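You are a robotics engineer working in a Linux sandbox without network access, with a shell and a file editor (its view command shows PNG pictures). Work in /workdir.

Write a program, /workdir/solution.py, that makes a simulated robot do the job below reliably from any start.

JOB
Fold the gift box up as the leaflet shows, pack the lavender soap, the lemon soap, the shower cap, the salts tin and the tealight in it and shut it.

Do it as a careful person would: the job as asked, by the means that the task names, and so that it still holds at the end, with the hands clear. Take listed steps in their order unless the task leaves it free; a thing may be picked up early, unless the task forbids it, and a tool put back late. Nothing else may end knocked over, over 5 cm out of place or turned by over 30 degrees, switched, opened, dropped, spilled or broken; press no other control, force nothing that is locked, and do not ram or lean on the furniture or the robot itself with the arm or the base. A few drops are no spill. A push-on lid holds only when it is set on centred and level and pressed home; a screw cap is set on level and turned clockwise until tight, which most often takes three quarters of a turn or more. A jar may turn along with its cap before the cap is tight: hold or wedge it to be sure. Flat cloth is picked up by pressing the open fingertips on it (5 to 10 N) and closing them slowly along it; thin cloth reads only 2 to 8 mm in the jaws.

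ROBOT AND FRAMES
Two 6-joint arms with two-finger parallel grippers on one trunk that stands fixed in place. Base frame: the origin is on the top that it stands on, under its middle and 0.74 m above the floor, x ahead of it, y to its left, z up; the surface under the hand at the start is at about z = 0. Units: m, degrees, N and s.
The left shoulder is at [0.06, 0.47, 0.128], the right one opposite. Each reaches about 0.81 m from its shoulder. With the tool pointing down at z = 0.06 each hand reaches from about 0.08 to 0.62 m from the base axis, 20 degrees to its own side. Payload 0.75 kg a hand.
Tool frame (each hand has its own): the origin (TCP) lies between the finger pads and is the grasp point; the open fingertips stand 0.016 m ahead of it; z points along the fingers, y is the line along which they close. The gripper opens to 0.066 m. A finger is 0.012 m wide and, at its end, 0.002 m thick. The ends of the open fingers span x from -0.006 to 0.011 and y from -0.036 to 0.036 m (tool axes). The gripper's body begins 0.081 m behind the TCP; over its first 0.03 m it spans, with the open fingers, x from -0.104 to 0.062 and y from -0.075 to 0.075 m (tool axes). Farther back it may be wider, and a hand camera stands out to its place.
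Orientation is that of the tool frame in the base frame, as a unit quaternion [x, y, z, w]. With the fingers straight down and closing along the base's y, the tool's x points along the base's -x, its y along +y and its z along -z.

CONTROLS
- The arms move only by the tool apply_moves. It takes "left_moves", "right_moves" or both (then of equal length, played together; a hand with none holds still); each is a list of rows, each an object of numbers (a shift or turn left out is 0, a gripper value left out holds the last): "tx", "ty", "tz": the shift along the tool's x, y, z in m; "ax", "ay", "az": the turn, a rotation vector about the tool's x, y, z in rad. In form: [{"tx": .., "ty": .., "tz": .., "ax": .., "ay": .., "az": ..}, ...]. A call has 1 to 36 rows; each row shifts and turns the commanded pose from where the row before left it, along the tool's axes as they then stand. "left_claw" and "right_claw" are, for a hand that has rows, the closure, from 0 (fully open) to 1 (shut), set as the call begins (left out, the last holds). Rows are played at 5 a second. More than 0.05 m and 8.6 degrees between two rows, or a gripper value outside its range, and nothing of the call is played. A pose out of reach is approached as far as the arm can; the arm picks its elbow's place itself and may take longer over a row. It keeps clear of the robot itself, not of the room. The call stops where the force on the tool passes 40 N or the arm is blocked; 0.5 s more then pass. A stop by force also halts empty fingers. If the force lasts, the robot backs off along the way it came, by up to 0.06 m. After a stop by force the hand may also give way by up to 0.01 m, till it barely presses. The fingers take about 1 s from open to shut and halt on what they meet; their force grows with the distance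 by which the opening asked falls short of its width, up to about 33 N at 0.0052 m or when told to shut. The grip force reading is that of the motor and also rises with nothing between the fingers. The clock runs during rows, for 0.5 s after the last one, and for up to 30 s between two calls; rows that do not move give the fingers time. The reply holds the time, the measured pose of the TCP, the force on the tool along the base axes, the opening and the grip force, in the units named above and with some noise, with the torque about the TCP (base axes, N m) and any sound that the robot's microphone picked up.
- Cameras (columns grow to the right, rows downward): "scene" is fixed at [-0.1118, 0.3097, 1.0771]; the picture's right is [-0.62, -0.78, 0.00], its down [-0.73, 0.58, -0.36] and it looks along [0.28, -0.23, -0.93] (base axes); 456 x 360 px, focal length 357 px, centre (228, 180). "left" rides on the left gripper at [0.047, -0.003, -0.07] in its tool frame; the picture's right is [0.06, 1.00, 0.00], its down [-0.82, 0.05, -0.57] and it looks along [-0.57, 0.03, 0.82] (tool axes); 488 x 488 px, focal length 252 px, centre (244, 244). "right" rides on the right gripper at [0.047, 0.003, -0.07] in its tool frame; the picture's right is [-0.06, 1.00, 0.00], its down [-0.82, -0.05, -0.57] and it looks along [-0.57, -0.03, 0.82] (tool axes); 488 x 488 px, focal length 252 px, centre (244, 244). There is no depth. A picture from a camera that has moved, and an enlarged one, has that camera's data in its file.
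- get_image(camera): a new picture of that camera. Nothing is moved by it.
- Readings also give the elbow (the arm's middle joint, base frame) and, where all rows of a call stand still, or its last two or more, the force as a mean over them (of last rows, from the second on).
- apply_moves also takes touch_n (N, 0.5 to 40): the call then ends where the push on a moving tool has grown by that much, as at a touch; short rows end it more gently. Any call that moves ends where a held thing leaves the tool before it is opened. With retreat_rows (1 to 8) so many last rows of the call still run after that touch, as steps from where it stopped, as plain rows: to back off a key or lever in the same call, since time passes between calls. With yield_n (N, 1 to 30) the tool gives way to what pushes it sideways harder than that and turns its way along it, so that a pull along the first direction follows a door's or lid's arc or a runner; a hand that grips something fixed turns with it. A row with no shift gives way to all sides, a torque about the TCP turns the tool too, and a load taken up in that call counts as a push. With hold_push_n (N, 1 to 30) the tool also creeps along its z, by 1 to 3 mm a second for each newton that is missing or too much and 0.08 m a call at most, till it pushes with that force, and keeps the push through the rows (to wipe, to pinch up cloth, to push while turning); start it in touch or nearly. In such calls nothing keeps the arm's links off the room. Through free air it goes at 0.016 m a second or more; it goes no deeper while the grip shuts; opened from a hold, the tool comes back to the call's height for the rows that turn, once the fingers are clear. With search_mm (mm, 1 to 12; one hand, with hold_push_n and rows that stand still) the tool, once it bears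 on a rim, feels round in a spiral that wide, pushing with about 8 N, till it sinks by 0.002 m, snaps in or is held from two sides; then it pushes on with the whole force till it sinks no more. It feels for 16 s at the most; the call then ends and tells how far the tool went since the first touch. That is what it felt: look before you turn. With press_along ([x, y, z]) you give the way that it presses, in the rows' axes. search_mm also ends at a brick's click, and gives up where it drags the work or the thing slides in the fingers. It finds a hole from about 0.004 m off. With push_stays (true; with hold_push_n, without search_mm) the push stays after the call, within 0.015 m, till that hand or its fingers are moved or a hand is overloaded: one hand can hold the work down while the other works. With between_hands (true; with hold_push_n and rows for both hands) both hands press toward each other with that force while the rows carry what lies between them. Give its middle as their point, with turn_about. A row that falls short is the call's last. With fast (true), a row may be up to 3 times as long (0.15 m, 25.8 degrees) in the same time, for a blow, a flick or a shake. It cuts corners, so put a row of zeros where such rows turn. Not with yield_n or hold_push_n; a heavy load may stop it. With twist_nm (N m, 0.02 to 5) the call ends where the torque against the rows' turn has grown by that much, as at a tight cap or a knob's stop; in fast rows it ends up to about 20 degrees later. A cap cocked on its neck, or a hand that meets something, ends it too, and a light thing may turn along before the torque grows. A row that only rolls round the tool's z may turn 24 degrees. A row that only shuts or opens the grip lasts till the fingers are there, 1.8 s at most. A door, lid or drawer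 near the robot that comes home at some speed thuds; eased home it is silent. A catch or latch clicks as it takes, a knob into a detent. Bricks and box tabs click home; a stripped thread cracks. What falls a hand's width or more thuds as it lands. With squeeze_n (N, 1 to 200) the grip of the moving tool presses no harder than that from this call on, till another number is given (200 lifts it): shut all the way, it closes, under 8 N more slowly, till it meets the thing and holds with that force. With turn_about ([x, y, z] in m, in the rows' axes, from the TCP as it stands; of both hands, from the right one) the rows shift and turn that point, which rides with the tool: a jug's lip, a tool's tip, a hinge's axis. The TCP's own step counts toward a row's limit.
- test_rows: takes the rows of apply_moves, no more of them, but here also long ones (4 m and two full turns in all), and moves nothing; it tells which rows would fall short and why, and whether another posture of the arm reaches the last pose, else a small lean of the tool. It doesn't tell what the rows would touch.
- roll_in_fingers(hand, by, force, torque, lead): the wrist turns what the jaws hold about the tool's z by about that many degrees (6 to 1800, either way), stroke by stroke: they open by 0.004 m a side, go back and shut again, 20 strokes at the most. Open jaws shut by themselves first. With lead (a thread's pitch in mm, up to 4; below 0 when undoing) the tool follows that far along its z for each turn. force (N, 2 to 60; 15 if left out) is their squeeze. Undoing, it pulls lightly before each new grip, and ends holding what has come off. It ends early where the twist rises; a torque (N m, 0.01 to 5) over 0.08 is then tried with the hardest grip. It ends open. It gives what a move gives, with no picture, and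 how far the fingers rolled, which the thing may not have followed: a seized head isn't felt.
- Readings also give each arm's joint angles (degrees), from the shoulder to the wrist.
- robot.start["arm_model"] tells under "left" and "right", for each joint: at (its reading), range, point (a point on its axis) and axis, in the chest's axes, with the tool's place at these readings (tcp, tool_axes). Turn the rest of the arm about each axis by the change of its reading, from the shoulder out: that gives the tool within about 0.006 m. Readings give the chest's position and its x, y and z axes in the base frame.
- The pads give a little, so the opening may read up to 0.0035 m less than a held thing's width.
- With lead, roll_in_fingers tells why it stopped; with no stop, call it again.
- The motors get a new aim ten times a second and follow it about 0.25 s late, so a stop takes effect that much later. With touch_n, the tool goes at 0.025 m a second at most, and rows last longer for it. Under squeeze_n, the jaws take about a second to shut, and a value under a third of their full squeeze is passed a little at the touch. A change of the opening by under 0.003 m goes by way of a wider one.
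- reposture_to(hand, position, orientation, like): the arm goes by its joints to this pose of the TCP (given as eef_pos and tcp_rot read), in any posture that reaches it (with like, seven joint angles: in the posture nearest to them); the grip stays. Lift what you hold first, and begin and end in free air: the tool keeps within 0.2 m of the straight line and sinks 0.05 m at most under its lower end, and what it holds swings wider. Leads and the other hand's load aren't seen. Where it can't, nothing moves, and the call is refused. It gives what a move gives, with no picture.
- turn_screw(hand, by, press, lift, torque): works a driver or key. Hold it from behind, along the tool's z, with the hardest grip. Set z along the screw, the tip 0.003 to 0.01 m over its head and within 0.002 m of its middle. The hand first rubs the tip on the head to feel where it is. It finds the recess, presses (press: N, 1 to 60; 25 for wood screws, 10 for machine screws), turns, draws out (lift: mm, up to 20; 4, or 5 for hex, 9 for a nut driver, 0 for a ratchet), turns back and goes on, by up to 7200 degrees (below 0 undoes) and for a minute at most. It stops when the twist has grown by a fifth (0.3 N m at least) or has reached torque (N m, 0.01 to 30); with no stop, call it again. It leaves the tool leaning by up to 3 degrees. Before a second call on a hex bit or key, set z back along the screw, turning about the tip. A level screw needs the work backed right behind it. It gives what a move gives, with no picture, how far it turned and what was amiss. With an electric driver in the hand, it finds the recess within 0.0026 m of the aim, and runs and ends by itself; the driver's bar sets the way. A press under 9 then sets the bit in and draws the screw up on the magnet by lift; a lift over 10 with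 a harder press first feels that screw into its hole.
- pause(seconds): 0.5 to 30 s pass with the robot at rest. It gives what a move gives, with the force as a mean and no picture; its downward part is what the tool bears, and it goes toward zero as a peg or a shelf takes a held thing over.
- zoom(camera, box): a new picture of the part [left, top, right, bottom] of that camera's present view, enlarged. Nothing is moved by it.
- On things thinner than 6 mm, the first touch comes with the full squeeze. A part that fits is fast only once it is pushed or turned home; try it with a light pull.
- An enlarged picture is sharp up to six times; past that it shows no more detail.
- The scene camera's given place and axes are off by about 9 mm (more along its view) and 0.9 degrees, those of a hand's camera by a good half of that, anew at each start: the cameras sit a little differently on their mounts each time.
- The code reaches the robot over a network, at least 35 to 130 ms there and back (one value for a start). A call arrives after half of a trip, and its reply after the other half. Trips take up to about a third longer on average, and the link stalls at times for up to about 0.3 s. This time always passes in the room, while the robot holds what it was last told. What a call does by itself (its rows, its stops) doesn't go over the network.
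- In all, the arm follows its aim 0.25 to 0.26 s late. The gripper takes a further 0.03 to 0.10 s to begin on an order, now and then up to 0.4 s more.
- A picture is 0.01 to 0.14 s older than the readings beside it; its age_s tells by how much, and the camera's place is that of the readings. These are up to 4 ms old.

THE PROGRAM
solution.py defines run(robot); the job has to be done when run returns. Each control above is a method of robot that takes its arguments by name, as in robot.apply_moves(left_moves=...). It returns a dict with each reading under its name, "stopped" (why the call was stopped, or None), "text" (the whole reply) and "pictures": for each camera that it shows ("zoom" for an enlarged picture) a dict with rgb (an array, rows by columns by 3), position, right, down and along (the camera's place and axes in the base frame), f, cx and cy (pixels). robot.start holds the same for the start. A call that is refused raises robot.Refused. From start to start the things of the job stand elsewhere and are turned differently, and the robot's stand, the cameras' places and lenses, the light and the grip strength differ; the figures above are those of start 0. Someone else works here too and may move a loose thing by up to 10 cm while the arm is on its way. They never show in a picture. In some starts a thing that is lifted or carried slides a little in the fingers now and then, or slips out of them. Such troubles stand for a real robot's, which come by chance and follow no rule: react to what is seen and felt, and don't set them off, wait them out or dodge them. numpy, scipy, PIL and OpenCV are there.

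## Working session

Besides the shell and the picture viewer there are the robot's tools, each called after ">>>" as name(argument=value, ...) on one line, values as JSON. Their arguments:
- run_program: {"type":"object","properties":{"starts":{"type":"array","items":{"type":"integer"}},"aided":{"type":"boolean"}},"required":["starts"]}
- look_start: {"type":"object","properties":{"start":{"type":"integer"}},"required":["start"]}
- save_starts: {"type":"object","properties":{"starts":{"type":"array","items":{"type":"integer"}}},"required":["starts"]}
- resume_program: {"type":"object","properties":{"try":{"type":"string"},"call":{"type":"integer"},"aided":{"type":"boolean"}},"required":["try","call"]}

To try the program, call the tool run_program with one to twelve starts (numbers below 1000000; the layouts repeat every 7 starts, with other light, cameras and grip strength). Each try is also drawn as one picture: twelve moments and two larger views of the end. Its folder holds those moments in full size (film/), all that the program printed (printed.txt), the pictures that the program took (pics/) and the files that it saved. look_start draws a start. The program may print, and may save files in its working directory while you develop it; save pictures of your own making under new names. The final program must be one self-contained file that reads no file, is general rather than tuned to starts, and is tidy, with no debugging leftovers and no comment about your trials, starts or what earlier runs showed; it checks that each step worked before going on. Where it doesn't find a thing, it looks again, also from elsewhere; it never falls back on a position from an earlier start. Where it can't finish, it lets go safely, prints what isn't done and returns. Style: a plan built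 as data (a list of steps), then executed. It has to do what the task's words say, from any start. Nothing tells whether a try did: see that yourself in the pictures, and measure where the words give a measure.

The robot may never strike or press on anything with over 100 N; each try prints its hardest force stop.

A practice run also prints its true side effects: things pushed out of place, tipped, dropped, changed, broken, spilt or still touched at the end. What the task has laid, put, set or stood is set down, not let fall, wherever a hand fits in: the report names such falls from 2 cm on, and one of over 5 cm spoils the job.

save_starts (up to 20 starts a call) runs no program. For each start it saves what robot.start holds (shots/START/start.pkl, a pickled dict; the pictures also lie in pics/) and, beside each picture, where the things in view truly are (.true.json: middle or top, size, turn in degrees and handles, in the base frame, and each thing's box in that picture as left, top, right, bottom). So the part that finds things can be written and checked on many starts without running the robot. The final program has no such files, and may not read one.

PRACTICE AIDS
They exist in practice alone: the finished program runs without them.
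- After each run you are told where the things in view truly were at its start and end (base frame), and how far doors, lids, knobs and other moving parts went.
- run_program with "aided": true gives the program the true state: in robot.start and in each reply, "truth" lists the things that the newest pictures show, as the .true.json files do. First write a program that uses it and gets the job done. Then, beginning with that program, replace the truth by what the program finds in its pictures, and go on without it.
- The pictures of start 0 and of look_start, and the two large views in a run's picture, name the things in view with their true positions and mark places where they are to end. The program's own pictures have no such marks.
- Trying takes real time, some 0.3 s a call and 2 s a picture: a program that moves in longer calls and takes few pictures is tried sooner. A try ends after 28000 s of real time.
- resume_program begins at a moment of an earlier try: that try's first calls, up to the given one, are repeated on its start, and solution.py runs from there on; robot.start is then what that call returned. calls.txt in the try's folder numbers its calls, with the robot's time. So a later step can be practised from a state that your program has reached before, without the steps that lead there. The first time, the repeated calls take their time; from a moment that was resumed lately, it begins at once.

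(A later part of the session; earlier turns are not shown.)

```bash
cd /workdir && cat src/kin.py src/body.py src/card.py src/item.py src/ground.py
```

```text
import functools
import itertools

import cv2
import numpy as np
from scipy import ndimage
from scipy.spatial import cKDTree
from scipy.spatial.distance import cdist
from scipy.spatial.transform import Rotation

# ---------------------------------------------------------------- poses (4 x 4, may be stacked)
X, Y, Z = np.eye(3)


def vec(*a):
    return np.array(a, float)


def unit(v):
    return np.asarray(v, float) / np.linalg.norm(v)


def cos(degrees):
    return np.cos(np.radians(degrees))


def sin(degrees):
    return np.sin(np.radians(degrees))


def angle_of(y, x):
    return np.degrees(np.arctan2(y, x))


def turn(axis, degrees):
    """Rotation about the x, y or z axis (0, 1, 2)."""
    i, j = (axis + 1) % 3, (axis + 2) % 3
    R = np.zeros(np.shape(degrees) + (3, 3))
    R[..., axis, axis] = 1
    R[..., i, i] = R[..., j, j] = cos(degrees)
    R[..., j, i] = sin(degrees)
    R[..., i, j] = -R[..., j, i]
    return R


def expm(w):
    return cv2.Rodrigues(np.asarray(w, float))[0]


def logm(R):
    return Rotation.from_matrix(R).as_rotvec()


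def pose(p=(0, 0, 0), R=np.eye(3)):
    T = np.zeros(np.broadcast_shapes(np.shape(p)[:-1], np.shape(R)[:-2]) + (4, 4))
    T[..., :3, :3], T[..., :3, 3], T[..., 3, 3] = R, p, 1
    return T


def flat(x, y, yaw):
    return pose(np.stack([x, y, 0 * x], -1), turn(2, yaw))


def yaw_of(T):
    return angle_of(T[..., 1, 0], T[..., 0, 0])


def apply(T, points):
    points = np.asarray(points, float)
    if points.ndim == 1:
        return T[..., :3, :3] @ points + T[..., :3, 3]
    return points @ np.swapaxes(T[..., :3, :3], -1, -2) + T[..., None, :3, 3]


def raised(T, height):
    return pose(height * Z) @ T


def blend(a, b, step=0.03, swing=6.0):
    """Poses on the straight way from a to b, without a."""
    w, shift = logm(a[:3, :3].T @ b[:3, :3]), b[:3, 3] - a[:3, 3]
    n = max(1, int(np.ceil(max(np.linalg.norm(shift) / step, np.degrees(np.linalg.norm(w)) / swing) - 1e-6)))
    return [pose(a[:3, 3] + shift * k / n, a[:3, :3] @ expm(w * k / n)) for k in range(1, n + 1)]


# ---------------------------------------------------------------- kinematics
SIGN = {"left": -1.0, "right": 1.0}
OTHER = {"left": "right", "right": "left"}
SHOULDER = {hand: vec(0.06, -0.47 * s, 0.128) for hand, s in SIGN.items()}
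LOW, HIGH = vec(-150, -90, 20, -110, 12, -172), vec(150, 68, 172, 110, 123, 172)
STIFFNESS = vec(2.5, 3.0, 4.0, 0.8, 1.5, 0.5)  # N m per degree
TIP = 0.016
OPEN, NARROW = 0.066, 0.026


def chain(hand, q):
    """Joint points, joint axes and tool pose for six joint angles."""
    s, q = SIGN[hand], np.moveaxis(q, -1, 0)
    R2 = turn(2, s * q[0]) @ turn(1, q[1])
    R3 = R2 @ turn(1, q[2])
    R5 = R3 @ turn(2, s * q[3]) @ turn(1, q[4])
    elbow = SHOULDER[hand] + R2 @ vec(0.06, 0, 0.3)
    wrist = elbow + 0.3 * R3[..., 2]
    shoulder = SHOULDER[hand] + 0 * elbow
    points = np.stack([shoulder, shoulder, elbow, wrist, wrist, wrist], -2)
    axes = np.stack([s * Z + 0 * elbow, R2[..., 1], R2[..., 1], s * R3[..., 2], R5[..., 1], s * R5[..., 2]], -2)
    return points, axes, pose(wrist + 0.2 * R5[..., 2], R5 @ turn(2, s * q[5]))


def fk(hand, q):
    return chain(hand, q)[2]


def ik(hand, T):
    """Joint angles (elbow up) for a tool pose; a pose out of reach gives a stretched elbow."""
    s, R = SIGN[hand], T[..., :3, :3]
    w = T[..., :3, 3] - 0.2 * R[..., 2] - SHOULDER[hand]
    upper, bend = np.hypot(0.06, 0.3), angle_of(0.06, 0.3)
    r, d = np.hypot(w[..., 0], w[..., 1]), np.linalg.norm(w, axis=-1)

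    def corner(a, b, c):
        return np.degrees(np.arccos(np.clip((a * a + b * b - c * c) / (2 * a * b), -1, 1)))
    q1 = s * angle_of(w[..., 1], w[..., 0])
    q2 = angle_of(r, w[..., 2]) - corner(upper, d, 0.3) - bend
    q3 = 180 - corner(upper, 0.3, d) + bend
    M = np.swapaxes(turn(2, s * q1) @ turn(1, q2 + q3), -1, -2) @ R
    return np.stack([q1, q2, q3, s * angle_of(M[..., 1, 2], M[..., 0, 2]),
                     np.degrees(np.arccos(np.clip(M[..., 2, 2], -1, 1))),
                     s * angle_of(M[..., 2, 1], -M[..., 2, 0])], -1)


def digging(hand, q, direction):
    """How much harder a fingertip that sticks comes to press down, for each newton that the soft arm pushes it on."""
    points, axes, T = chain(hand, q)
    levers = np.cross(axes, T[..., None, :3, 3] - points)
    sink = levers[..., 2] / STIFFNESS
    return (sink * (levers * direction[..., None, :]).sum(-1)).sum(-1) / (sink * levers[..., 2]).sum(-1)


def aim(point, along, closing, at=(0, 0, TIP)):
    """Tool pose with the fingers along one direction, closing along another, and tool point `at` on a point."""
    z = unit(along)
    y = unit(closing - z * (closing @ z))
    R = np.c_[np.cross(y, z), y, z]
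    return pose(point - R @ vec(*at), R)


def leaning(toward, degrees, aside=X, aside_degrees=0):
    """Direction of fingers that point down while the wrist leans toward a side."""
    return unit(-Z - toward * np.tan(np.radians(degrees)) - aside * np.tan(np.radians(aside_degrees)))


# ---------------------------------------------------------------- clearance
FINGER = np.array([(0.002, 0.002, 0.011, 0.006), (0, 0.006, -0.004, 0.010), (-0.003, 0.011, -0.026, 0.016),
                   (-0.016, 0.016, -0.055, 0.016), (0.016, 0.016, -0.058, 0.016)])
PALM = np.array([(0, 0.045, -0.112, 0.034), (0, -0.045, -0.112, 0.034), (0, 0, -0.118, 0.04),
                 (-0.072, 0, -0.11, 0.035), (0.047, 0, -0.078, 0.02), (0, 0, -0.16, 0.042), (0, 0, -0.2, 0.045)])
FINGERS, HAND = 2 * len(FINGER), 2 * len(FINGER) + len(PALM)
MAST = [((0, 0), 0.055, 0.06), ((0, 0), 0.03, 1.3)]
STANDS = [((0, 0), 0.055, 0.03)] + [(SHOULDER[hand][:2], 0.11, 0.075) for hand in SIGN]


def with_radii(centres, radii):
    return np.concatenate([centres, np.broadcast_to(np.reshape(radii, (-1, 1)), centres.shape[:-1] + (1,))], -1)


def hand_balls(T, width):
    """Balls (x, y, z, radius) that cover a hand: the fingers first, then the palm."""
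    local = np.r_[FINGER, FINGER * (1, -1, 1, 1), PALM]
    spread = np.r_[[Y] * len(FINGER), [-Y] * len(FINGER), 0 * PALM[:, :3]] * np.asarray(width)[..., None, None] / 2
    return with_radii(apply(T, local[:, :3] + spread), local[:, 3])


def balls(hand, q, width):
    """Balls that cover a whole arm."""
    points, _, T = chain(hand, q)
    shoulder, elbow, wrist = (points[..., None, k, :] for k in (1, 2, 3))
    return np.concatenate([hand_balls(T, width),
                           with_radii(wrist + np.linspace(0.2, 1, 5)[:, None] * (elbow - wrist), 0.042),
                           with_radii(elbow + np.linspace(0.25, 0.75, 3)[:, None] * (shoulder - elbow), 0.05)], -2)


def gap(a, b):
    """For each set of balls in a, the least distance to the balls b."""
    if not len(b):
        return np.ones(a.shape[:-2])
    apart = (cdist(a.reshape(-1, 4)[:, :3], b[:, :3]) - b[:, 3]).min(1)
    return (apart.reshape(a.shape[:-1]) - a[..., 3]).min(-1)


def point_gap(a, points):
    """For each set of balls, the least distance to some points, up to 5 cm."""
    if not len(points):
        return np.ones(a.shape[:-2])
    return (np.minimum(cKDTree(points).query(a[..., :3], distance_upper_bound=0.1)[0], 0.1) - a[..., 3]).min(-1)


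def post_gap(a, xy, radius, top):
    """For each set of balls, the least distance to an upright cylinder."""
    out, up = np.hypot(a[..., 0] - xy[0], a[..., 1] - xy[1]) - radius, a[..., 2] - top
    return (np.where((out > 0) & (up > 0), np.hypot(out, up), np.maximum(out, up)) - a[..., 3]).min(-1)


def joint_room(q):
    """Room left to the joint limits; a degree counts as 2 mm."""
    return 0.002 * np.minimum(q - LOW, HIGH - q).min(-1)


def own_gap(hand, q, a):
    """Room left to the joint limits, the table, the arm's base and the mast."""
    base = SHOULDER[hand][:2]
    gaps = [joint_room(q), (a[..., FINGERS:, 2] - a[..., FINGERS:, 3]).min(-1) - 0.005,
            post_gap(a[..., :HAND, :], base, 0.12, 0.08), post_gap(a[..., :HAND, :], base, 0.08, 0.18)]
    return np.min(gaps + [post_gap(a, *post) for post in MAST], 0)


# ---------------------------------------------------------------- the blank
# Box frame: origin under the middle of the floor panel, +y toward the lid, z up.
CARD = 0.003
HX, HY, WALL = 0.1015, 0.0915, 0.053
EAR_Y, TOP_Y, INNER_Y, LID_Y, FLAP_Y, WING_X = 0.0885, 0.1445, 0.151, 0.145, 0.3175, 0.0975


def make_panels():
    """name: (parent, point on the crease, crease axis, outline); folding up turns about the axis."""
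    def both(half):
        return [(x, y) for x, y in half] + [(-x, y) for x, y in half[::-1]]
    panels = {
        "floor": (None, None, None, both([(HX, -HY), (HX, HY)])),
        "front": ("floor", (0, -HY), (-1, 0), both([(0.1028, -TOP_Y), (0.1028, -HY)])),
        "top": ("front", (0, -TOP_Y), (-1, 0), both([(0.0988, -INNER_Y), (0.0988, -TOP_Y)])),
        "inner": ("top", (0, -INNER_Y), (-1, 0), both([(0.039, -0.2025), (0.040, -0.2055), (0.072, -0.2055),
                                                       (0.073, -0.2025), (0.097, -0.2025), (0.0988, -INNER_Y)])),
        "back": ("floor", (0, HY), (1, 0), both([(HX, HY), (HX, LID_Y)])),
        "lid": ("back", (0, LID_Y), (1, 0), both([(WING_X, LID_Y), (WING_X, FLAP_Y)])),
        "flap": ("lid", (0, FLAP_Y), (1, 0), both([(0.0917, FLAP_Y), (0.0802, 0.3615)])),
    }
    for s, tag in ((1, "+"), (-1, "-")):
        def put(points, t=1):
            return [(s * x, t * y) for x, y in points][::s * t]
        panels["side" + tag] = ("floor", (s * HX, 0), (0, -s),
                                put([(HX, -EAR_Y), (0.1544, -EAR_Y), (0.1544, EAR_Y), (HX, EAR_Y)]))
        ear = [(0.1043, EAR_Y), (0.1524, EAR_Y), (0.1524, 0.1283), (0.1428, 0.1483), (0.1043, 0.1483)]
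        panels["front ear" + tag] = ("side" + tag, (0, -EAR_Y), (-1, 0), put(ear, -1))
        panels["back ear" + tag] = ("side" + tag, (0, EAR_Y), (1, 0), put(ear))
        panels["wing" + tag] = ("lid", (s * WING_X, 0), (0, -s),
                                put([(WING_X, 0.1515), (0.110, 0.1555), (0.1215, 0.166), (0.132, 0.181),
                                     (0.1419, 0.200), (0.1419, 0.2925), (WING_X, 0.309)]))
    return panels


PANELS = make_panels()
NAMES = list(PANELS)
SLOTS = [[(a, -0.0878), (a, -0.0832), (b, -0.0832), (b, -0.0878)] for a, b in ((0.038, 0.0745), (-0.0745, -0.038))]


def frames(angles):
    """For each panel the pose that takes its flat coordinates into the box frame."""
    out = {"floor": np.eye(4)}
    for name, (parent, point, axis, _) in PANELS.items():
        if parent:
            R, pivot = expm(np.radians(angles.get(name, 0.0)) * vec(*axis, 0)), vec(*point, CARD / 2)
            out[name] = out[parent] @ pose(pivot - R @ pivot, R)
    return out


def inside(outline, xy, margin=0.0):
    """Which points lie in the convex hull of an outline, at least margin from its rim."""
    hull = cv2.convexHull(np.float32(outline))[:, 0].astype(float)
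    edge = np.roll(hull, -1, 0) - hull
    normal = np.c_[edge[:, 1], -edge[:, 0]] / np.linalg.norm(edge, axis=1)[:, None]
    return (xy @ normal.T - (hull * normal).sum(1) < -margin).all(1)


def make_samples(gap=0.005):
    """Points along the panels' edges: panel, place, outward normal, and whether it is a crease."""
    found = []
    rims = [(n, PANELS[n][3]) for n in NAMES] + [("floor", s) for s in SLOTS]
    for name, outline in rims:
        pts = np.array(outline)
        others = [n for n in NAMES if PANELS[n][0] == name or PANELS[name][0] == n]
        for a, b in zip(pts, np.roll(pts, -1, 0)):
            length = np.linalg.norm(b - a)
            n = int(round(length / gap))
            normal = vec(b[1] - a[1], a[0] - b[0]) / length
            for k in range(n if length > 0.004 else 0):
                p = a + (b - a) * (k + 0.5) / n
                meets = [o for o in others if inside(PANELS[o][3], (p + 0.0005 * normal)[None])[0]]
                if not meets or meets[0] != PANELS[name][0]:
                    found.append((NAMES.index(name), *p, *normal, NAMES.index(meets[0]) if meets else -1))
    found = np.array(found)
    return found[:, 0].astype(int), found[:, 1:3], found[:, 3:5], found[:, 5].astype(int)


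S_PANEL, S_XY, S_OUT, S_CREASE = make_samples()


def make_cover(name, gap=0.02):
    """Points that cover a panel."""
    grid = np.mgrid[-0.16:0.16:gap, -0.21:0.37:gap].reshape(2, -1).T
    xy = np.r_[S_XY[S_PANEL == NAMES.index(name)][::3], grid[inside(PANELS[name][3], grid)], PANELS[name][3]]
    return np.c_[xy, np.full(len(xy), CARD / 2)]


COVER = {name: make_cover(name) for name in NAMES}


def card_points(angles, names=NAMES):
    places = frames(angles)
    return np.concatenate([apply(places[name], COVER[name]) for name in names])


def thinned(points, step=0.02):
    """Of the points in each cell of a grid, the one farthest from the box's long axis."""
    points = points[np.argsort(-np.abs(points[:, 0]) - 0.3 * np.abs(points[:, 1]))]
    cells = np.rint(points / step + (0, 0, 0.1)).astype(int) @ (1, 100, 10000)
    return points[np.unique(cells, return_index=True)[1]]


def card_balls(box, angles):
    return with_radii(apply(box, card_points(angles)), 0.003)


# ---------------------------------------------------------------- the items
class Item:
    """A thing to be packed; its pose lies under its middle, with x along its length."""

    def __init__(self, name, size, slot):
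        self.name, self.size, self.slot, self.round = name, vec(*size), vec(*slot, CARD), size[0] == size[1]
        self.pose, self.holder = None, None

    def stances(self):
        """Its pose, and for a round one the same turned every way."""
        return self.pose @ pose(R=turn(2, np.arange(0, 180, 15) if self.round else [0]))

    @property
    def balls(self):
        x, y, z = self.size / 2
        if self.round:
            centres = (x - z) * np.c_[cos(np.arange(0, 360, 45)), sin(np.arange(0, 360, 45)), np.zeros(8)]
        else:
            centres = vec(*[(i * (x - z), j * (y - z), 0) for i in (-1, -0.33, 0.33, 1) for j in (-1, 1)])
        return with_radii(apply(self.pose, centres + z * Z), 1.15 * z)


ITEMS = [("shower cap", (0.068, 0.04, 0.018), (-0.05, -0.03)),
         ("lavender soap", (0.062, 0.042, 0.02), (-0.05, 0.036)),
         ("lemon soap", (0.062, 0.042, 0.02), (0.04, 0.038)),
         ("salts tin", (0.05, 0.05, 0.02), (0.017, -0.026)),
         ("tealight", (0.038, 0.038, 0.018), (0.068, -0.03))]


# ---------------------------------------------------------------- the table and what stands on it
CELL, CORNER = 0.005, vec(-0.45, -0.75)
GRID = CORNER + CELL * np.stack(np.mgrid[:250, :300], -1)


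def lookup(field, points, step=(CELL, CELL, 0.01)):
    n = field.ndim
    index = np.rint((points[..., :n] - np.r_[CORNER, 0][:n]) / step[:n]).astype(int)
    return field[tuple(np.clip(index[..., k], 0, field.shape[k] - 1) for k in range(n))]


def depth(mask):
    """How far each cell lies inside a mask (below 0: outside)."""
    return CELL * (ndimage.distance_transform_edt(mask) - ndimage.distance_transform_edt(~mask))


class Ground:
    """Where the table bears, and the room around things that must not be touched."""

    def __init__(self, table, blocked, middle):
        self.table = depth(table)
        shares = np.linspace(0, 1, 80)[:, None, None]
        cells = GRID[blocked]
        behind = lookup(blocked, middle + shares * (cells - middle)).mean(0) * np.linalg.norm(cells - middle, axis=1)
        height = np.full(blocked.shape, -1.0)
        height[blocked] = np.minimum(0.04 + 1.4 * behind, 0.3)
        labels, count = ndimage.label(blocked)
        small = np.r_[False, ndimage.sum(blocked, labels, range(1, count + 1)) * CELL ** 2 < 0.008]
        height[small[labels]] = 0.05
        solid = height[..., None] >= 0.01 * np.arange(42)
        solid[0, 0, 0] = True
        self.distance = ndimage.distance_transform_edt(~solid, sampling=(CELL, CELL, 0.01)).astype("f4")

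    def gap(self, a):
        return (lookup(self.distance, a) - a[..., 3]).min(-1)

    def card_cost(self, boxes, card, slack=0.0):
        """What each box pose costs: the card keeps off things and on the table, and what is raised off the robot."""
        costs, high = [], card[:, 2] > 0.008
        for chunk in np.array_split(boxes, len(boxes) // 100 + 1):
            a = with_radii(apply(chunk, card), 0.002)
            room = np.minimum(self.gap(a), lookup(self.table, a).min(-1) + 0.07)
            cost = 20 * np.maximum(-np.min([post_gap(a, xy, plate, 0.02) for xy, plate, _ in STANDS], 0), 0)
            for xy, plate, column in STANDS if high.any() else []:
                room = np.minimum(room, post_gap(a[:, high], xy, column, 1))
                cost += 60 * np.maximum(-post_gap(a[:, high], xy, plate, 0.02), 0)
            costs.append(np.where(room > -slack, cost + 100 * np.maximum(0.012 - room, 0), np.inf))
        return np.concatenate(costs)
```

```bash
cd /workdir && cat src/jobs.py src/arm.py
```

```text
# ---------------------------------------------------------------- what each step asks of the hands
class Option:
    """One way for a hand to do its part: key poses in the box frame, and the line that it works on."""

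    def __init__(self, keys, cost=0.0, line=np.nan, **details):
        self.keys, self.cost, self.line = np.array(keys), cost, line
        self.__dict__.update(details)


class Part:
    """All options of one hand in a job, and the jaws' opening at each key pose."""

    def __init__(self, options, widths, hover=0.035, scrape=0 * X):
        self.options, self.widths, self.scrape = options, np.r_[widths[0], widths], scrape
        keys = np.array([o.keys for o in options])
        self.keys = np.concatenate([raised(keys[:, :1], hover), keys], 1)
        self.balls = hand_balls(self.keys, self.widths)
        self.cost, self.line = np.array([(o.cost, o.line) for o in options]).T

    def only(self, good):
        return Part([o for o, keep in zip(self.options, good) if keep], self.widths[1:])

    def costs(self, hand, boxes, ground, slack=0.0):
        """For each box pose and option: what it costs this hand, infinite where it cannot."""
        costs = np.full((len(boxes), len(self.options)), np.inf)
        wrists = apply(boxes, self.keys[:, 1, :3, 3] - 0.2 * self.keys[:, 1, :3, 2])
        near = np.argwhere(np.linalg.norm(wrists - SHOULDER[hand], axis=-1) < 0.605)
        for chunk in np.array_split(near, len(near) * len(self.widths) // 2000 + 1):
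            q = ik(hand, boxes[chunk[:, 0], None] @ self.keys[chunk[:, 1]])
            good = (joint_room(q).min(-1) > 0) & (np.abs(np.diff(q, axis=1)).max((1, 2), initial=0) < 120)
            a = balls(hand, q[good], self.widths)
            room = np.minimum(own_gap(hand, q[good], a), ground.gap(a) - 0.004).min(1)
            room = np.minimum(room, lookup(ground.table, a[:, 1, [0, FINGERS // 2]]).min(-1))
            cramped = np.maximum(0.26 - np.linalg.norm(a[:, 1, 0, :2] - SHOULDER[hand][:2], axis=1), 0)
            jam = np.maximum(digging(hand, q[good, 1], boxes[chunk[good, 0], :3, :3] @ self.scrape) - 0.75, 0)
            cost = 100 * np.maximum(0.015 - room, 0) + 20 * cramped + 6 * jam
            costs[tuple(chunk[good].T)] = np.where(room > -slack, cost, np.inf)
        return costs + self.cost

    def arm(self, hand, box, option):
        """Balls that cover the arm at the key poses of an option."""
        return balls(hand, ik(hand, box @ self.keys[option]), self.widths).reshape(-1, 4)


class Job:
    """A working hand and a helping hand at the card, which passes through the given shapes."""

    def __init__(self, work, hold, shapes):
        points = np.concatenate([card_points(angles) for angles in shapes])
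        self.card = thinned(points)
        hold = hold.only(point_gap(hold.balls, points[points[:, 2] > 0.008]).min(1) > 0.005)
        off = np.nan_to_num(np.abs(work.line[:, None] - hold.line))
        pair = np.full(off.shape, np.inf)
        for k, a in enumerate(work.balls):
            near = np.flatnonzero(off[k] < 0.031)
            apart = gap(hold.balls[near, 1], a.reshape(-1, 4))
            pair[k, near] = np.where(apart > 0.014, 60 * np.maximum(0.03 - apart, 0) + 20 * off[k, near], np.inf)
        useful = np.isfinite(pair).any(0)
        self.work, self.hold, self.pair = work, hold.only(useful), pair[:, useful]

    def solve(self, boxes, ground, slack=0.0):
        """For each box pose the least cost, with the working hand and the two options that give it."""
        best, choice = np.full(len(boxes), np.inf), [None] * len(boxes)
        card = ground.card_cost(boxes, self.card, slack)
        for hand in SIGN:
            where = np.flatnonzero(np.isfinite(card))
            work = self.work.costs(hand, boxes[where], ground, slack)
            where, work = where[np.isfinite(work).any(1)], work[np.isfinite(work).any(1)]
            for k, works, holds in zip(where, work, self.hold.costs(OTHER[hand], boxes[where], ground, slack)):
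                table = works[:, None] + holds + self.pair + card[k]
                for _ in range(3):
                    w, h = np.unravel_index(table.argmin(), table.shape)
                    if table[w, h] >= best[k]:
                        break
                    arms = self.work.arm(hand, boxes[k], w), self.hold.arm(OTHER[hand], boxes[k], h)
                    if gap(*arms) > 0.012:
                        best[k], choice[k] = table[w, h], (hand, w, h)
                    table[w, h] = np.inf
        return best, choice

    def prepare(self, cell, choice):
        hand, w, h = choice
        busy = [with_radii(apply(cell.box, self.card), 0.008),
                self.work.arm(hand, cell.box, w), self.hold.arm(OTHER[hand], cell.box, h)]
        clear_way(cell, np.concatenate(busy), cell.box)
        team = Team(cell, hand, self.work.options[w], self.hold.options[h])
        team.engage(self.work.widths[0])
        return team


def make_presses():
    """Poses of shut fingers that stand on the origin, upright or leaning, and what each costs."""
    for heading, tilt in [(0, 0)] + list(itertools.product(range(0, 360, 45), (18, 34))):
        for roll in (0, 90, 180, 270):
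            T = aim(np.zeros(3), leaning(turn(2, heading) @ X, tilt), turn(2, heading + roll) @ X)
            corners = apply(T, [(x, y, TIP) for x in (-0.006, 0.009) for y in (-0.002, 0.002)])
            yield raised(T, -corners[:, 2].min()), tilt / 60


PRESSES = list(make_presses())


def pressing(spots, across=None):
    """Ways to set the shut fingertips on one of these spots; the first spots are the better ones."""
    return Part([Option([pose(spot) @ T], 0.02 * rank + cost, np.nan if across is None else spot @ across)
                 for rank, spot in enumerate(np.array(spots)) for T, cost in PRESSES], [0])


class Lever:
    """Poses of a hand whose outer finger works on a flap that lies beyond a crease."""

    def __init__(self, crease, out, length, roll, aside=0):
        self.crease, self.out, self.length, self.roll, self.aside = vec(*crease, 0), out, length, roll, aside
        self.along = np.cross(Z, out)
        self.line = self.crease @ self.along

    def finger(self, out, height, tilt, width=OPEN):
        point = self.crease + out * self.out + (height + 0.0055 * sin(abs(self.aside))) * Z
        return aim(point, leaning(self.out, tilt, self.along, self.aside), self.roll * self.out,
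                   (0.002, self.roll * width / 2, TIP))

    def through(self, width, *stops):
        """Poses from the fingertip's places (mm out from the crease, mm up) and tilts."""
        return [self.finger(out / 1000, height / 1000, tilt, width) for out, height, tilt in stops]

    def rim(self, angle, more=0.0, height=0.0, tilt=5):
        """The fingertip at the flap's cut edge."""
        radius = self.length + more
        return self.finger(radius * cos(angle), radius * sin(angle) + height, tilt)

    def face(self, angle, width=NARROW):
        """The fingertip on the flap's outer face."""
        radius = self.length - np.interp(angle, (0, 40, 90), (0.004, 0.009, 0.012))
        return self.finger(radius * cos(angle), radius * sin(angle) + 0.001,
                           np.interp(angle, (20, 65, 150), (5, 15, 28)), width)


def flap_job(name, angles, top):
    """Raise a side, a wing or the lid's flap."""
    s = -1 if name.endswith("-") else 1
    if name.startswith("side"):
        out, length, places = s * X, WALL, [(s * HX, y) for y in (0, 0.035, -0.035, 0.07, -0.07)]
        spots = [(-s * x, y, CARD) for x in (0.02, 0.045) for y in (0, 0.025, -0.025, 0.05, -0.05, 0.075, -0.075)]
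    elif name.startswith("wing"):
        out, length, places = s * X, 0.0444, [(s * WING_X, y) for y in (0.245, 0.212, 0.28)]
        spots = [(-s * x, y, CARD) for x in (0.02, 0.045) for y in (0.235, 0.21, 0.26, 0.185, 0.295)]
    else:
        out, length, places = Y, 0.044, [(x, FLAP_Y) for x in (0, 0.035, -0.035)]
        spots = [(x, y, CARD) for y in (0.2, 0.16) for x in (0, 0.03, -0.03, 0.06, -0.06)]
    levers = [Lever(place, out, length, roll, aside) for place in places for roll in (1, -1) for aside in (0, 20, -20)]
    works = [Option([v.rim(0, 0.012), v.face(30, OPEN), v.face(65, OPEN), v.face(top)],
                    0.05 * (k // 6) + abs(v.aside) / 25, v.line, lever=v) for k, v in enumerate(levers)]
    return Job(Part(works, [OPEN, OPEN, OPEN, NARROW], scrape=-out), pressing(spots, np.cross(Z, out)),
               [{**angles, name: a} for a in (0, 20, 55, 90, top)])


def ear_pose(name, angle, roll, side=86.0):
    """An upright hand that holds an ear by its upper edge."""
    s, t = (-1 if name.endswith("-") else 1), (-1 if name.startswith("front") else 1)
    along = vec(-s * sin(angle), t * cos(angle), 0)
    root = vec(s * (HX + 0.037 * cos(side) / sin(side)), t * EAR_Y, 0.037)
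    return aim(root + 0.046 * along, -Z, roll * np.cross(Z, along), (0.002, 0, TIP))


def ear_job(name, angles, top):
    works = [Option([ear_pose(name, a, roll) for a in np.linspace(0, top, 6)], roll=roll) for roll in (1, -1)]
    rows = (-0.06, 0, 0.06, 0.115) + (-0.115,) * (angles.get("front", 0) < 3)
    spots = [(x, y, CARD) for y in rows for x in (-0.065, -0.02, 0.02, 0.065)]
    return Job(Part(works, [NARROW] + [0] * 5), pressing(spots), [{**angles, name: a} for a in (0, 45, 90, top)])


def front_job(name, angles, top):
    works = []
    for x, roll in itertools.product((0, -0.022, 0.022), (1, -1)):
        edge, wall = Lever((x, -INNER_Y), -Y, 0.0515, roll), Lever((x, -HY), -Y, 0, roll)
        keys = (wall.through(OPEN, (123, 0, 5), (113, 2, 25), (-24, 56, 15))
                + wall.through(0.045, (110, 60, 26), (0, 41, 26)) + wall.through(0, (0, 8, -8)))
        works.append(Option(keys, 5 * abs(x), wall.line, lever=edge, wall=wall))
    spots = [(x, y, CARD) for y in (0.03, 0.01, 0.055) for x in (0, -0.022, 0.022)]
    shapes = [angles] + [{**angles, "front": f, "top": t} for f, t in ((25, 0), (55, 0), (90, 0), (90, 50), (90, 150))]
    return Job(Part(works, [OPEN] * 3 + [0.045, 0.045, 0], scrape=Y), pressing(spots, X), shapes)


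def wing_pose(s, angle, roll):
    """A hand that holds a wing by its upper edge while back wall and lid are raised by this angle."""
    place = frames({"back": angle, "wing+": 90, "wing-": 90})["wing+" if s > 0 else "wing-"]
    return aim(apply(place, (s * (WING_X + 0.028), 0.208, CARD / 2)), leaning(-Y, 0.45 * angle), roll * X, (0.002, 0, TIP))


def lid_shapes(angles, turns):
    return [{**angles, "back": min(a, 90), "lid": max(a - 90, 0)} for a in turns]


def on_items():
    return pressing([(*slot, CARD + size[2]) for _, size, slot in ITEMS])


def back_job(name, angles, top):
    works = [Option([wing_pose(s, a, roll) for a in np.linspace(0, top, 4)], side=s, roll=roll)
             for s in (1, -1) for roll in (1, -1)]
    return Job(Part(works, [NARROW, 0, 0, NARROW]), on_items(), lid_shapes(angles, (0, 30, top)))


def lid_pose(option, angle, out=0.0, up=0.0):
    """Shut fingertips behind the lid, when back wall and lid together have turned by this angle."""
    back = np.interp(angle, (0, 40, 90, 150), (0.01, 0.016, 0.03, 0.055))
    point = apply(frames(lid_shapes({}, [angle])[0])["lid"], (option.x, FLAP_Y - back, 0)) + (0, out, up)
    return aim(point, leaning(Y, option.tilt), option.roll * X, (0.008 if option.roll < 0 else -0.006, 0, TIP))


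def guide_pose(press, angle, flap):
    """Fingertips, turned as in a pressing pose, on the outer face of the lid's flap."""
    place = frames({**lid_shapes({}, [angle])[0], "flap": flap})["flap"]
    point = apply(place, (np.clip(press[0, 3], -0.04, 0.04), FLAP_Y + 0.027, 0))
    corners = vec(*[(x, y, TIP) for x in (-0.006, 0.009) for y in (-0.002, 0.002)]) @ press[:3, :3].T
    return pose(point - corners[np.argmax(corners[:, 1])] * (0, 1, 1), press[:3, :3])


def lid_job(name, angles, top):
    start, works = angles["back"] + angles["lid"], []
    for x, (roll, tilt) in itertools.product((0, 0.04, -0.04), ((-1, 30), (-1, 38), (1, 38))):
        way = Option([], x=x, roll=roll, tilt=tilt)
        keys = [lid_pose(way, start, 0.048, 0.02), lid_pose(way, start, 0.04, -0.018)] + [lid_pose(way, a) for a in (50, 80, top)]
        works.append(Option(keys, 5 * abs(x) + 0.1 * roll + 0.1, x=x, roll=roll, tilt=tilt))
    holds = on_items()
    holds = holds.only([o.keys[0][1, 2] > 0.5 for o in holds.options])
    return Job(Part(works, [0] * 5), holds, lid_shapes(angles, (start, 60, 90, top)))


# ---------------------------------------------------------------- the arms
ROW = ("tx", "ty", "tz", "ax", "ay", "az")


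class Trouble(Exception):
    """A step cannot go on as planned."""


class Arm:
    """One arm: turns true tool poses into rows, allowing for joint offsets, sag and friction."""

    def __init__(self, hand, reading):
        self.hand = hand
        self.offset, self.bias, self.push = np.zeros(6), np.zeros(6), np.zeros(3)
        self.firmness = 1.0
        self.read(reading)
        self.command, self.goal = self.raw, self.q

    def read(self, r):
        self.raw = pose(r[self.hand + "_eef_pos"], Rotation.from_quat(r[self.hand + "_tcp_rot"]).as_matrix())
        coarse, fine = np.delete(vec(*r[self.hand + "_joint angles"]), 2), ik(self.hand, self.raw)
        self.q = fine if np.abs(fine - coarse).max() < 1.5 else coarse
        self.force, self.width = vec(*r[self.hand + "_force"]), r[self.hand + "_grip_width"]

    @property
    def pose(self):
        return fk(self.hand, self.q + self.offset)

    @property
    def aim(self):
        return fk(self.hand, self.goal + self.offset)

    @property
    def balls(self):
        return balls(self.hand, self.q + self.offset, self.width)

    def lag(self, q, way):
        """Where the joints come to rest relative to their command when they arrive moving that way."""
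        points, axes, T = chain(self.hand, q)
        masses = ((0.8, 0.2 * points[1] + 0.8 * points[2]), (0.8, (points[2] + points[3]) / 2),
                  (0.9, points[3] + T[:3, :3] @ vec(-0.02, 0, 0.09)))
        load = sum(axes[1] @ np.cross(c - points[1], -9.8 * m * Z) for m, c in masses)
        friction = vec(0.17, 0.6 + 0.08 * load, 0.55, 0.15, 0.3, 0.22)
        return self.bias + vec(0, 0.2 * load - 0.5, 0, 0, 0, 0) - way * friction

    def eased(self, path):
        """The path with its last stretch slowed down, so that the soft joints do not swing past its end."""
        a, b = ik(self.hand, ([self.aim] + path)[-2]), ik(self.hand, path[-1])
        if np.abs(b - a)[:3].max() < 1.2:
            return path
        return path[:-1] + [fk(self.hand, a + share * (b - a)) for share in (0.55, 0.85)] + path[-1:]

    def rows(self, path, push):
        """For each pose of the path, and two more to settle, the rows that lead there; push is a force to exert."""
        q, commands, way = self.q, [], np.zeros(6)
        self.push, before, push = push, self.push, push * (1, 1, self.firmness)
        for k, T in enumerate(path):
            new = ik(self.hand, T) - self.offset
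            way = np.clip((new - q) / 0.12, -1, 1) if np.abs(new - q).max() > 1e-6 else way
            q = new
            points, axes, _ = chain(self.hand, q)
            force = push if k else (push + before * (1, 1, self.firmness)) / 2
            give = np.cross(axes, T[:3, 3] - points) @ force / STIFFNESS
            commands.append(fk(self.hand, q + give - self.lag(q, way)))
        give = np.cross(axes, T[:3, 3] - points) @ push / STIFFNESS
        commands += [fk(self.hand, q + give - self.lag(q, share * way)) for share in (1, 0.4)]
        self.goal = q
        groups = []
        for command in commands:
            groups.append([])
            for T in blend(self.command, command, 0.048, 8.3):
                step = np.linalg.inv(self.command) @ T
                groups[-1].append(dict(zip(ROW, map(float, np.r_[step[:3, 3], logm(step[:3, :3])]))))
                self.command = T
        return groups

    def learn(self):
        """After a move through free air: take in how far the arm fell short."""
        miss, self.firmness = self.q - self.goal, 1.0
        if np.abs(miss).max() > 2.5:
            self.command = fk(self.hand, self.q - self.lag(self.q, 0))
        else:
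            self.bias += 0.5 * np.clip(miss, -1, 1)

    def halt(self):
        self.command, self.goal, self.push = self.raw, self.q, np.zeros(3)
```

```bash
cd /workdir && cat src/motion.py src/stage.py
```

```text
# ---------------------------------------------------------------- moving both arms
REST = vec(0, -25, 105, 0, 95, 0)
NONE = np.zeros(3)


class Motion:
    """The robot's arms, among the things that are believed to be on the table."""

    def __init__(self, robot):
        self.robot, self.reply, self.clicks = robot, robot.start, 0
        self.arms = {hand: Arm(hand, robot.start) for hand in SIGN}
        self.box, self.angles, self.items, self.ground = np.eye(4), dict.fromkeys(NAMES, 0.0), {}, None
        self.chance = np.random.default_rng(0)

    def take(self, reply):
        self.reply = reply
        self.clicks += reply["text"].count("click")
        for arm in self.arms.values():
            arm.read(reply)

    def play(self, paths, push=None, claw=None, carrying=False, **limits):
        """Lead hands along their paths together; push gives forces (N) and claw the jaws' openings (m)."""
        paths = {hand: self.arms[hand].eased(list(path)) for hand, path in paths.items()}
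        length = max(len(path) for path in paths.values())
        groups = {hand: self.arms[hand].rows(path + [path[-1]] * (length - len(path)), (push or {}).get(hand, NONE))
                  for hand, path in paths.items()}
        rows = {hand: [] for hand in paths}
        for step in zip(*groups.values()):
            for hand, group in zip(groups, step):
                rows[hand] += group + [{}] * (max(map(len, step)) - len(group))
        claws = {hand + "_claw": float(np.clip(1 - width / OPEN, 0, 1)) for hand, width in (claw or {}).items()}
        for k in range(0, max(map(len, rows.values())), 36):
            moves = {hand + "_moves": rows[hand][k:k + 36] for hand in rows}
            self.take(self.robot.apply_moves(**moves, **claws, **limits))
            if "out of reach" in self.reply["text"]:
                for hand in paths:
                    self.arms[hand].halt()
                raise Trouble("a pose was out of reach")
            if self.reply["stopped"]:
                pushing = {hand: (arm.aim, arm.push) for hand, arm in self.arms.items() if arm.push.any()}
                for arm in self.arms.values():
                    arm.halt()
                if "left the tool" not in self.reply["stopped"] or carrying:
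                    raise Trouble(self.reply["stopped"])
                ends = {hand: [T] for hand, (T, _) in pushing.items()} | {hand: paths[hand][-1:] for hand in paths}
                return self.play(ends, {hand: force for hand, (_, force) in pushing.items()}, claw, True)

    def go(self, hand, goal, step=0.03, push=NONE, **limits):
        self.play({hand: blend(self.arms[hand].aim, goal, step)}, {hand: push}, **limits)

    def jaws(self, hand, width, rows=3, **limits):
        self.play({hand: [self.arms[hand].aim] * rows}, None, {hand: width}, **limits)

    def wait(self, seconds):
        self.take(self.robot.pause(seconds=seconds))

    def press(self, goals):
        """Set fingertips down on something firm, and take in how hard they come to press."""
        self.play({hand: blend(self.arms[hand].aim, T, 0.012) for hand, T in goals.items()}, dict.fromkeys(goals, -3 * Z))
        self.play({hand: [T] for hand, T in goals.items()}, dict.fromkeys(goals, -12 * Z))
        for hand in goals:
            self.arms[hand].firmness *= np.clip(15 / max(self.arms[hand].force[2], 1), 0.7, 1.25)

    def let_up(self):
        """Lift the hands that press on the card."""
        paths = {hand: blend(arm.aim, raised(arm.aim, 0.035), 0.018) for hand, arm in self.arms.items() if arm.push.any()}
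        if paths:
            self.play(paths)

    def back_off(self):
        """After a stop: lift the hands that are down among the things."""
        for hand, arm in self.arms.items():
            if arm.pose[2, 3] < 0.13:
                self.go(hand, raised(arm.aim, 0.07), 0.015)

    def item_balls(self, without=None):
        return np.concatenate([np.zeros((0, 4))] + [item.balls for item in self.items.values() if item is not without])

    def holds(self, item):
        """Whether an item lies within the walls."""
        x, y, z = apply(np.linalg.inv(self.box), item.pose[:3, 3])
        return self.angles["front"] > 80 and abs(x) < HX - 0.012 and abs(y) < HY - 0.015 and z < 0.03

    def contents(self):
        """Points on top of the packed items, in the box frame."""
        tops = [item.balls[:, :3] + 0.008 * Z for item in self.items.values() if self.holds(item)]
        return apply(np.linalg.inv(self.box), np.concatenate([np.zeros((0, 3))] + tops))

    def route(self, hand, goal, width, load):
        """A path through free air, or None: straight up, across by the joints, and straight down."""
        arm, other = self.arms[hand], self.arms[OTHER[hand]].balls
        items, card = self.item_balls(load), apply(self.box, card_points(self.angles))
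        carried = np.zeros((0, 4)) if load is None else vec((0.014, 0, 0.004, 0.026), (-0.014, 0, 0.004, 0.026))

        def room(q, skip=0):
            a = balls(hand, q, width)
            b = np.concatenate([with_radii(apply(fk(hand, q), carried[:, :3]), carried[:, 3]), a], 1)
            b = b[:, skip and skip + len(carried):]
            return np.min([own_gap(hand, q, a), gap(a, other) - 0.015, self.ground.gap(b) - 0.004, gap(b, items) - 0.005,
                           point_gap(b, card) - 0.008, (b[..., 2] - b[..., 3]).min(1) - 0.005], 0)

        def ladder(T):
            """Joint angles on the way straight up from a pose, as far as that way is clear."""
            q = ik(hand, np.array([raised(T, h) for h in np.arange(0, 0.3, 0.02)]))
            clear = room(q, FINGERS)
            return q[:np.argmax(np.r_[clear, -1] < min(clear[0], 0) - 0.004)]

        def across(a, b):
            n = max(len(blend(fk(hand, a), fk(hand, b), 0.042, 7.2)), int(np.abs(b - a).max() / 7.2) + 1)
            return a + (b - a) * np.arange(1, n + 1)[:, None] / n

        if gap(balls(hand, ik(hand, goal), width), other) < 0.008:
            return None
        up, down = ladder(arm.aim), ladder(goal)
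        least = min(0, room(up[:1], FINGERS)[0], room(down[:1], FINGERS)[0]) - 0.003
        ends = list(itertools.product(np.flatnonzero(room(up) > least), np.flatnonzero(room(down) > least)))
        ends.sort(key=lambda e: e[0] + e[1] + 0.5 * abs(e[0] - e[1]))
        tries = [(end, 0) for end in ends[:40:2] + ends[40::9]]
        tries += [(ends[self.chance.integers(len(ends))], 6 + k / 12) for k in range(300 if ends else 0)]
        for (i, j), spread in tries:
            via = (up[i] + down[j]) / 2 + spread * self.chance.normal(size=6) * (1, 1, 1, 0.5, 1, 1)
            via[1] -= spread / 2
            middle = np.r_[across(up[i], via), across(via, down[j])] if spread else across(up[i], down[j])
            stops = np.r_[up[i:i + 1], middle]
            if room(np.r_[middle, (stops[1:] + stops[:-1]) / 2]).min() > least:
                return list(fk(hand, np.r_[up[i:0:-2][::-1], middle, down[:j][::2][::-1]][:-1])) + [goal]
        return None

    def travel(self, hand, goal, claw=None, load=None):
        """Go to a pose through free air; the other arm makes way if it has to."""
        arm, other = self.arms[hand], OTHER[hand]
        width = max(arm.width, claw or 0)
        path = self.route(hand, goal, width, load)
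        if path is None and np.abs(self.arms[other].goal - REST).max() > 8:
            away = self.route(other, fk(other, REST), self.arms[other].width, None)
            if away:
                self.play({other: away})
                path = self.route(hand, goal, width, load)
        if path is None:
            raise Trouble("no free way for the %s hand" % hand)
        self.play({hand: path}, None, None if claw is None else {hand: claw}, load is not None)
        arm.learn()

    def bring(self, goals):
        """Bring hands to their poses, each with its opening; the one whose place is free goes first."""
        self.let_up()
        order = sorted(goals, key=lambda h: gap(balls(h, ik(h, goals[h][0]), OPEN), self.arms[OTHER[h]].balls) < 0.02)
        for hand in order * 2:
            if len(blend(self.arms[hand].aim, goals[hand][0], 0.003, 1)) > 1:
                self.travel(hand, *goals[hand])

    def rest(self):
        self.bring({hand: (fk(hand, REST), None) for hand in SIGN})


# ---------------------------------------------------------------- moving the items
def grasp_options():
    """Ways to hold an item across its short side, in the item's frame."""
    return Part([Option([aim(vec(0, 0, 0.005 + 0.0055 * sin(abs(lean))), leaning(X, lean), roll * Y)], abs(lean) / 25)
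                 for roll in (1, -1) for lean in (0, 20, -20)], [OPEN], 0.075)


GRASPS = grasp_options()


def grasp_costs(cell, hand, item, places, width):
    """For each place of an item and each grasp: what it costs this hand among the other things."""
    costs = GRASPS.costs(hand, places, cell.ground, 0.003)
    good = np.isfinite(costs)
    a = hand_balls((places[:, None] @ GRASPS.keys[:, 1])[good], width)
    card = apply(cell.box, card_points(cell.angles))
    room = np.minimum(gap(a, cell.item_balls(item)), point_gap(a, card[card[:, 2] > 0.008]))
    costs[good] += np.where(room > -0.012, 150 * np.maximum(0.006 - room, 0), np.inf)
    return costs


def choose_grasp(cell, item, places, extra):
    """The best hand, the item's pose as it is grasped, the grasp, and the place to take it to."""
    starts = item.stances()
    best, choice = np.inf, None
    for hand in SIGN:
        picks = grasp_costs(cell, hand, item, starts, OPEN)
        if np.isfinite(picks).any():
            rolls = [ik(hand, T[:, None] @ GRASPS.keys[:, 1])[..., 5] for T in (starts, places)]
            total = (picks[:, None] + grasp_costs(cell, hand, item, places, item.size[1] + 0.01) + extra[:, None]
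                     + np.abs(rolls[0][:, None] - rolls[1]) / 600 + np.abs(rolls[0] - cell.arms[hand].q[5])[:, None] / 600)
            s, p, g = np.unravel_index(total.argmin(), total.shape)
            if total[s, p, g] < best:
                best, choice = total[s, p, g], (hand, starts[s], GRASPS.keys[g, 1], places[p])
    if choice is None:
        raise Trouble("no way to take the " + item.name)
    return choice


def carry(cell, item, places, extra, boxed=False):
    """Take an item to the best of some places and set it down there."""
    cell.let_up()
    for _ in range(4):
        hand, start, grasp, place = choose_grasp(cell, item, places, extra)
        cell.travel(hand, raised(start @ grasp, 0.06), OPEN)
        before = item.pose
        cell.spot(hand, item)
        if len(blend(before, item.pose, 0.015, 15)) == 1:
            break
    else:
        raise Trouble("the %s does not stay put" % item.name)
    item.pose = pose(item.pose[:3, 3], (start if item.round else item.pose)[:3, :3])
    cell.go(hand, raised(item.pose @ grasp, 0.03))
    cell.go(hand, item.pose @ grasp, 0.01)
    cell.jaws(hand, 0, 6, squeeze_n=16)
    if abs(cell.arms[hand].width - item.size[1]) > 0.007:
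        raise Trouble("the %s is not in the fingers" % item.name)
    item.holder = hand
    cell.travel(hand, raised(place @ grasp, 0.065), load=item)
    if abs(cell.arms[hand].width - item.size[1]) > 0.007:
        raise Trouble("the %s slipped out" % item.name)
    before = cell.box
    grasp = cell.grasp_seen(hand, item, grasp)
    place = (cell.box @ np.linalg.inv(before) @ place if boxed else place) @ grasp
    cell.go(hand, raised(place, 0.015), 0.02, carrying=True)
    cell.go(hand, place, 0.005, -1.5 * Z, carrying=True)
    cell.jaws(hand, item.size[1] + 0.01)
    item.holder, item.pose = None, place @ np.linalg.inv(grasp)
    cell.go(hand, raised(place, 0.065), 0.02)
    cell.spot(hand, item)


def park(cell, item, busy, box):
    """Set an item aside, off the busy balls and well off the line along which the box gets slid."""
    spots = np.c_[GRID[::4, ::4].reshape(-1, 2), np.full(GRID[::4, ::4, 0].size, 0.01)]
    a = with_radii(spots[:, None], 0.04)
    room = np.min([lookup(cell.ground.table, spots) - 0.055, cell.ground.gap(a) - 0.03, gap(a, busy) - 0.02,
                   gap(a, cell.item_balls(item)) - 0.02, point_gap(a, apply(cell.box, card_points(cell.angles))) - 0.02]
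                  + [post_gap(a, xy, plate, 1) - 0.02 for xy, plate, _ in STANDS], 0)
    spots = spots[room > 0] * (1, 1, 0)
    x, y, _ = apply(np.linalg.inv(box), spots).T
    extra = (20 * np.maximum(0.28 - np.hypot(x, y - np.clip(y, -0.2, 0.5)), 0)
             + 3 * np.linalg.norm(spots - item.pose[:3, 3], axis=1))
    best = np.argsort(extra)[:150]
    places = pose(spots[best, None], turn(2, np.arange(0, 180, 45))).reshape(-1, 4, 4)
    carry(cell, item, places, np.repeat(extra[best], 4))


def clear_way(cell, busy, box):
    """Set aside the items that are in the way of these balls; tell whether there were any."""
    found = [item for item in cell.items.values() if not cell.holds(item) and gap(item.balls, busy) < 0.012]
    for item in sorted(found, key=lambda item: -np.linalg.norm(item.pose[:3, 3] - box[:3, 3])):
        park(cell, item, busy, box)
    return bool(found)


class Packing:
    """The job of putting an item in its place in the box, with a hand that can take it from where it lies."""

    def __init__(self, cell, name):
        self.item, self.card = cell.items[name], thinned(card_points(cell.angles))
        self.hands = [hand for hand in SIGN
                      if np.isfinite(grasp_costs(cell, hand, self.item, self.item.stances(), OPEN)).any()]

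    def solve(self, boxes, ground, slack=0.0):
        costs = [GRASPS.costs(hand, boxes @ pose(self.item.slot), ground, slack).min(1) for hand in self.hands]
        return ground.card_cost(boxes, self.card, slack) + np.min(costs + [np.full(len(boxes), np.inf)], 0), [None] * len(boxes)

    def prepare(self, cell, choice):
        return cell


def pack(cell, name):
    item = cell.items[name]
    carry(cell, item, (cell.box @ pose(item.slot))[None], np.zeros(1), True)


# ---------------------------------------------------------------- moving the box
def remoteness(a, b):
    return np.linalg.norm(a[..., :3, 3] - b[..., :3, 3], axis=-1) + np.abs((yaw_of(a) - yaw_of(b) + 180) % 360 - 180) / 300


def stations(cell):
    """Poses that the box can be slid to, the nearest first."""
    heading = 180 * round(yaw_of(cell.box) / 180)
    x, y, yaw = np.mgrid[0.08:0.42:0.012, -0.3:0.301:0.025, -45:46:7.5].reshape(3, -1)
    boxes = flat(x, y, yaw + heading)
    boxes = boxes[np.isfinite(cell.ground.card_cost(boxes, thinned(card_points(cell.angles))))]
    return boxes[np.argsort(remoteness(boxes, cell.box))]


def slideway(cell, goal, vias):
    """The box's poses on a clear way to a goal, straight or by way of one other pose; None if there is none."""
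    card = thinned(card_points(cell.angles))
    slack = next((s for s in (0.003, 0.01, 0.03) if np.isfinite(cell.ground.card_cost(cell.box[None], card, s)[0])), 0.08)
    detours = remoteness(vias, cell.box) + remoteness(vias, goal)
    for via in [None, *vias[np.argsort(detours)[:900:3]]]:
        way = blend(cell.box, goal, 0.012, 2.5) if via is None else \
            blend(cell.box, via, 0.012, 2.5) + blend(via, goal, 0.012, 2.5)
        if np.isfinite(cell.ground.card_cost(np.array(way), card, slack)).all():
            return np.array(way)
    return None


@functools.lru_cache(None)
def drag_options(on_lid):
    if on_lid:
        return pressing([(x, y, CARD) for y in (0.23, 0.19, 0.27) for x in (0, 0.055, -0.055)])
    return pressing([(x, y, CARD) for y in (0, -0.035, 0.045, 0.122) for x in (0, 0.055, -0.055)])


def choose_drag(cell, way):
    """Fingertips that lead the box as far along the way as can be: one can shift it, it takes two to turn it."""
    card = card_points(cell.angles)
    card = np.r_[card[card[:, 2] > 0.008], cell.contents()]
    parts = [drag_options(False), drag_options(True)]
    parts = [part.only(point_gap(part.balls, card).min(1) > 0.004) for part in parts]
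    boxes = np.r_[cell.box[None], way]
    costs = {(hand, k): np.maximum.accumulate(part.costs(hand, boxes, cell.ground, 0.002))
             for hand in SIGN for k, part in enumerate(parts)}
    teams = [[(hand, 0), (OTHER[hand], 1)] for hand in SIGN]
    if abs((yaw_of(way[-1]) - yaw_of(cell.box) + 180) % 360 - 180) < 2:
        teams += [[(hand, 0)] for hand in SIGN]
    for end in range(len(way), 0, -1):
        for team in sorted(teams, key=lambda team: sum(costs[member][end].min() + 1 for member in team)):
            picks = [(hand, parts[k], costs[hand, k][end].argmin()) for hand, k in team]
            if all(np.isfinite(costs[member][end].min()) for member in team) and (len(team) == 1 or all(
                    gap(*[part.arm(hand, box, k) for hand, part, k in picks]) > 0.012 for box in boxes[:end + 1:3])):
                return way[:end], {hand: part.keys[k, 1] for hand, part, k in picks}
    raise Trouble("no way to slide the box")


def slide(cell, way):
    """Slide the box along the way, or as far as it goes without setting the fingertips anew."""
    way, tips = choose_drag(cell, way)
    start, card = cell.box, thinned(card_points(cell.angles))
    boxes = np.r_[start[None], way]
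    busy = [with_radii(apply(boxes, card), 0.008)] + [hand_balls(boxes @ T, 0) for T in tips.values()]
    clear_way(cell, np.concatenate([a.reshape(-1, 4) for a in busy]), way[-1])
    cell.bring({hand: (cell.box @ raised(T, 0.035), 0) for hand, T in tips.items()})
    cell.confirm(next(iter(tips)), start)
    cell.press({hand: cell.box @ T for hand, T in tips.items()})
    before = cell.box
    shifts = {hand: (way[-1] @ T - before @ T)[:3, 3] for hand, T in tips.items()}
    longest = max(map(np.linalg.norm, shifts.values())) + 1e-4
    pushes = {}
    for hand, shift in shifts.items():
        outward = unit(cell.arms[hand].pose[:3, 3] - SHOULDER[hand]) @ shift
        down = max(np.linalg.norm(shift) - 0.25 * outward, 0.4 * longest)
        pushes[hand] = (12 if len(cell.contents()) else 9) * (0.6 * shift - down * Z) / longest
    steps = [T for a, b in zip([before, *way], way) for T in blend(a, b, 0.007, 1.3)]
    cell.slid(way[-1])
    try:
        cell.play({hand: [box @ T for box in [before, before] + steps] for hand, T in tips.items()}, pushes)
        cell.let_up()
    except Trouble:
        cell.back_off()
    cell.look(next(iter(tips)))


def best_station(cell, jobs):
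    """A way to a pose of the box that suits the first job that can be done at all, and if possible the others."""
    boxes = stations(cell)
    effort = 8 * remoteness(boxes, cell.box)
    for job in jobs.values():
        costs = np.full(len(boxes), np.inf)
        for k in range(0, len(boxes), 150):
            if np.sort(costs)[7] < effort[k] + 0.3:
                break
            costs[k:k + 150] = job.solve(boxes[k:k + 150], cell.ground)[0] + effort[k:k + 150]
        best = np.argsort(costs)[:min(40, np.isfinite(costs).sum())]
        if len(best):
            later = sum(0.5 * np.minimum(other.solve(boxes[best], cell.ground)[0], 3)
                        for other in jobs.values() if other is not job)
            for k in best[np.argsort(costs[best] + later)][:10]:
                way = slideway(cell, boxes[k], boxes)
                if way is not None:
                    return way
    raise Trouble("no place for the box from which to go on")


def stage(cell, jobs):
    """Choose one of the jobs, and see to it that the box lies right for it and that no item is in the way."""
    for slides in range(7):
        solved = {name: job.solve(cell.box[None], cell.ground, 0.004 if slides else 0.001) for name, job in jobs.items()}
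        name = min(solved, key=lambda name: solved[name][0][0])
        (cost,), (choice,) = solved[name]
        if cost < 3 + 2 * slides:
            return name, jobs[name].prepare(cell, choice)
        slide(cell, best_station(cell, jobs))
    raise Trouble("the box does not come to lie right")
```

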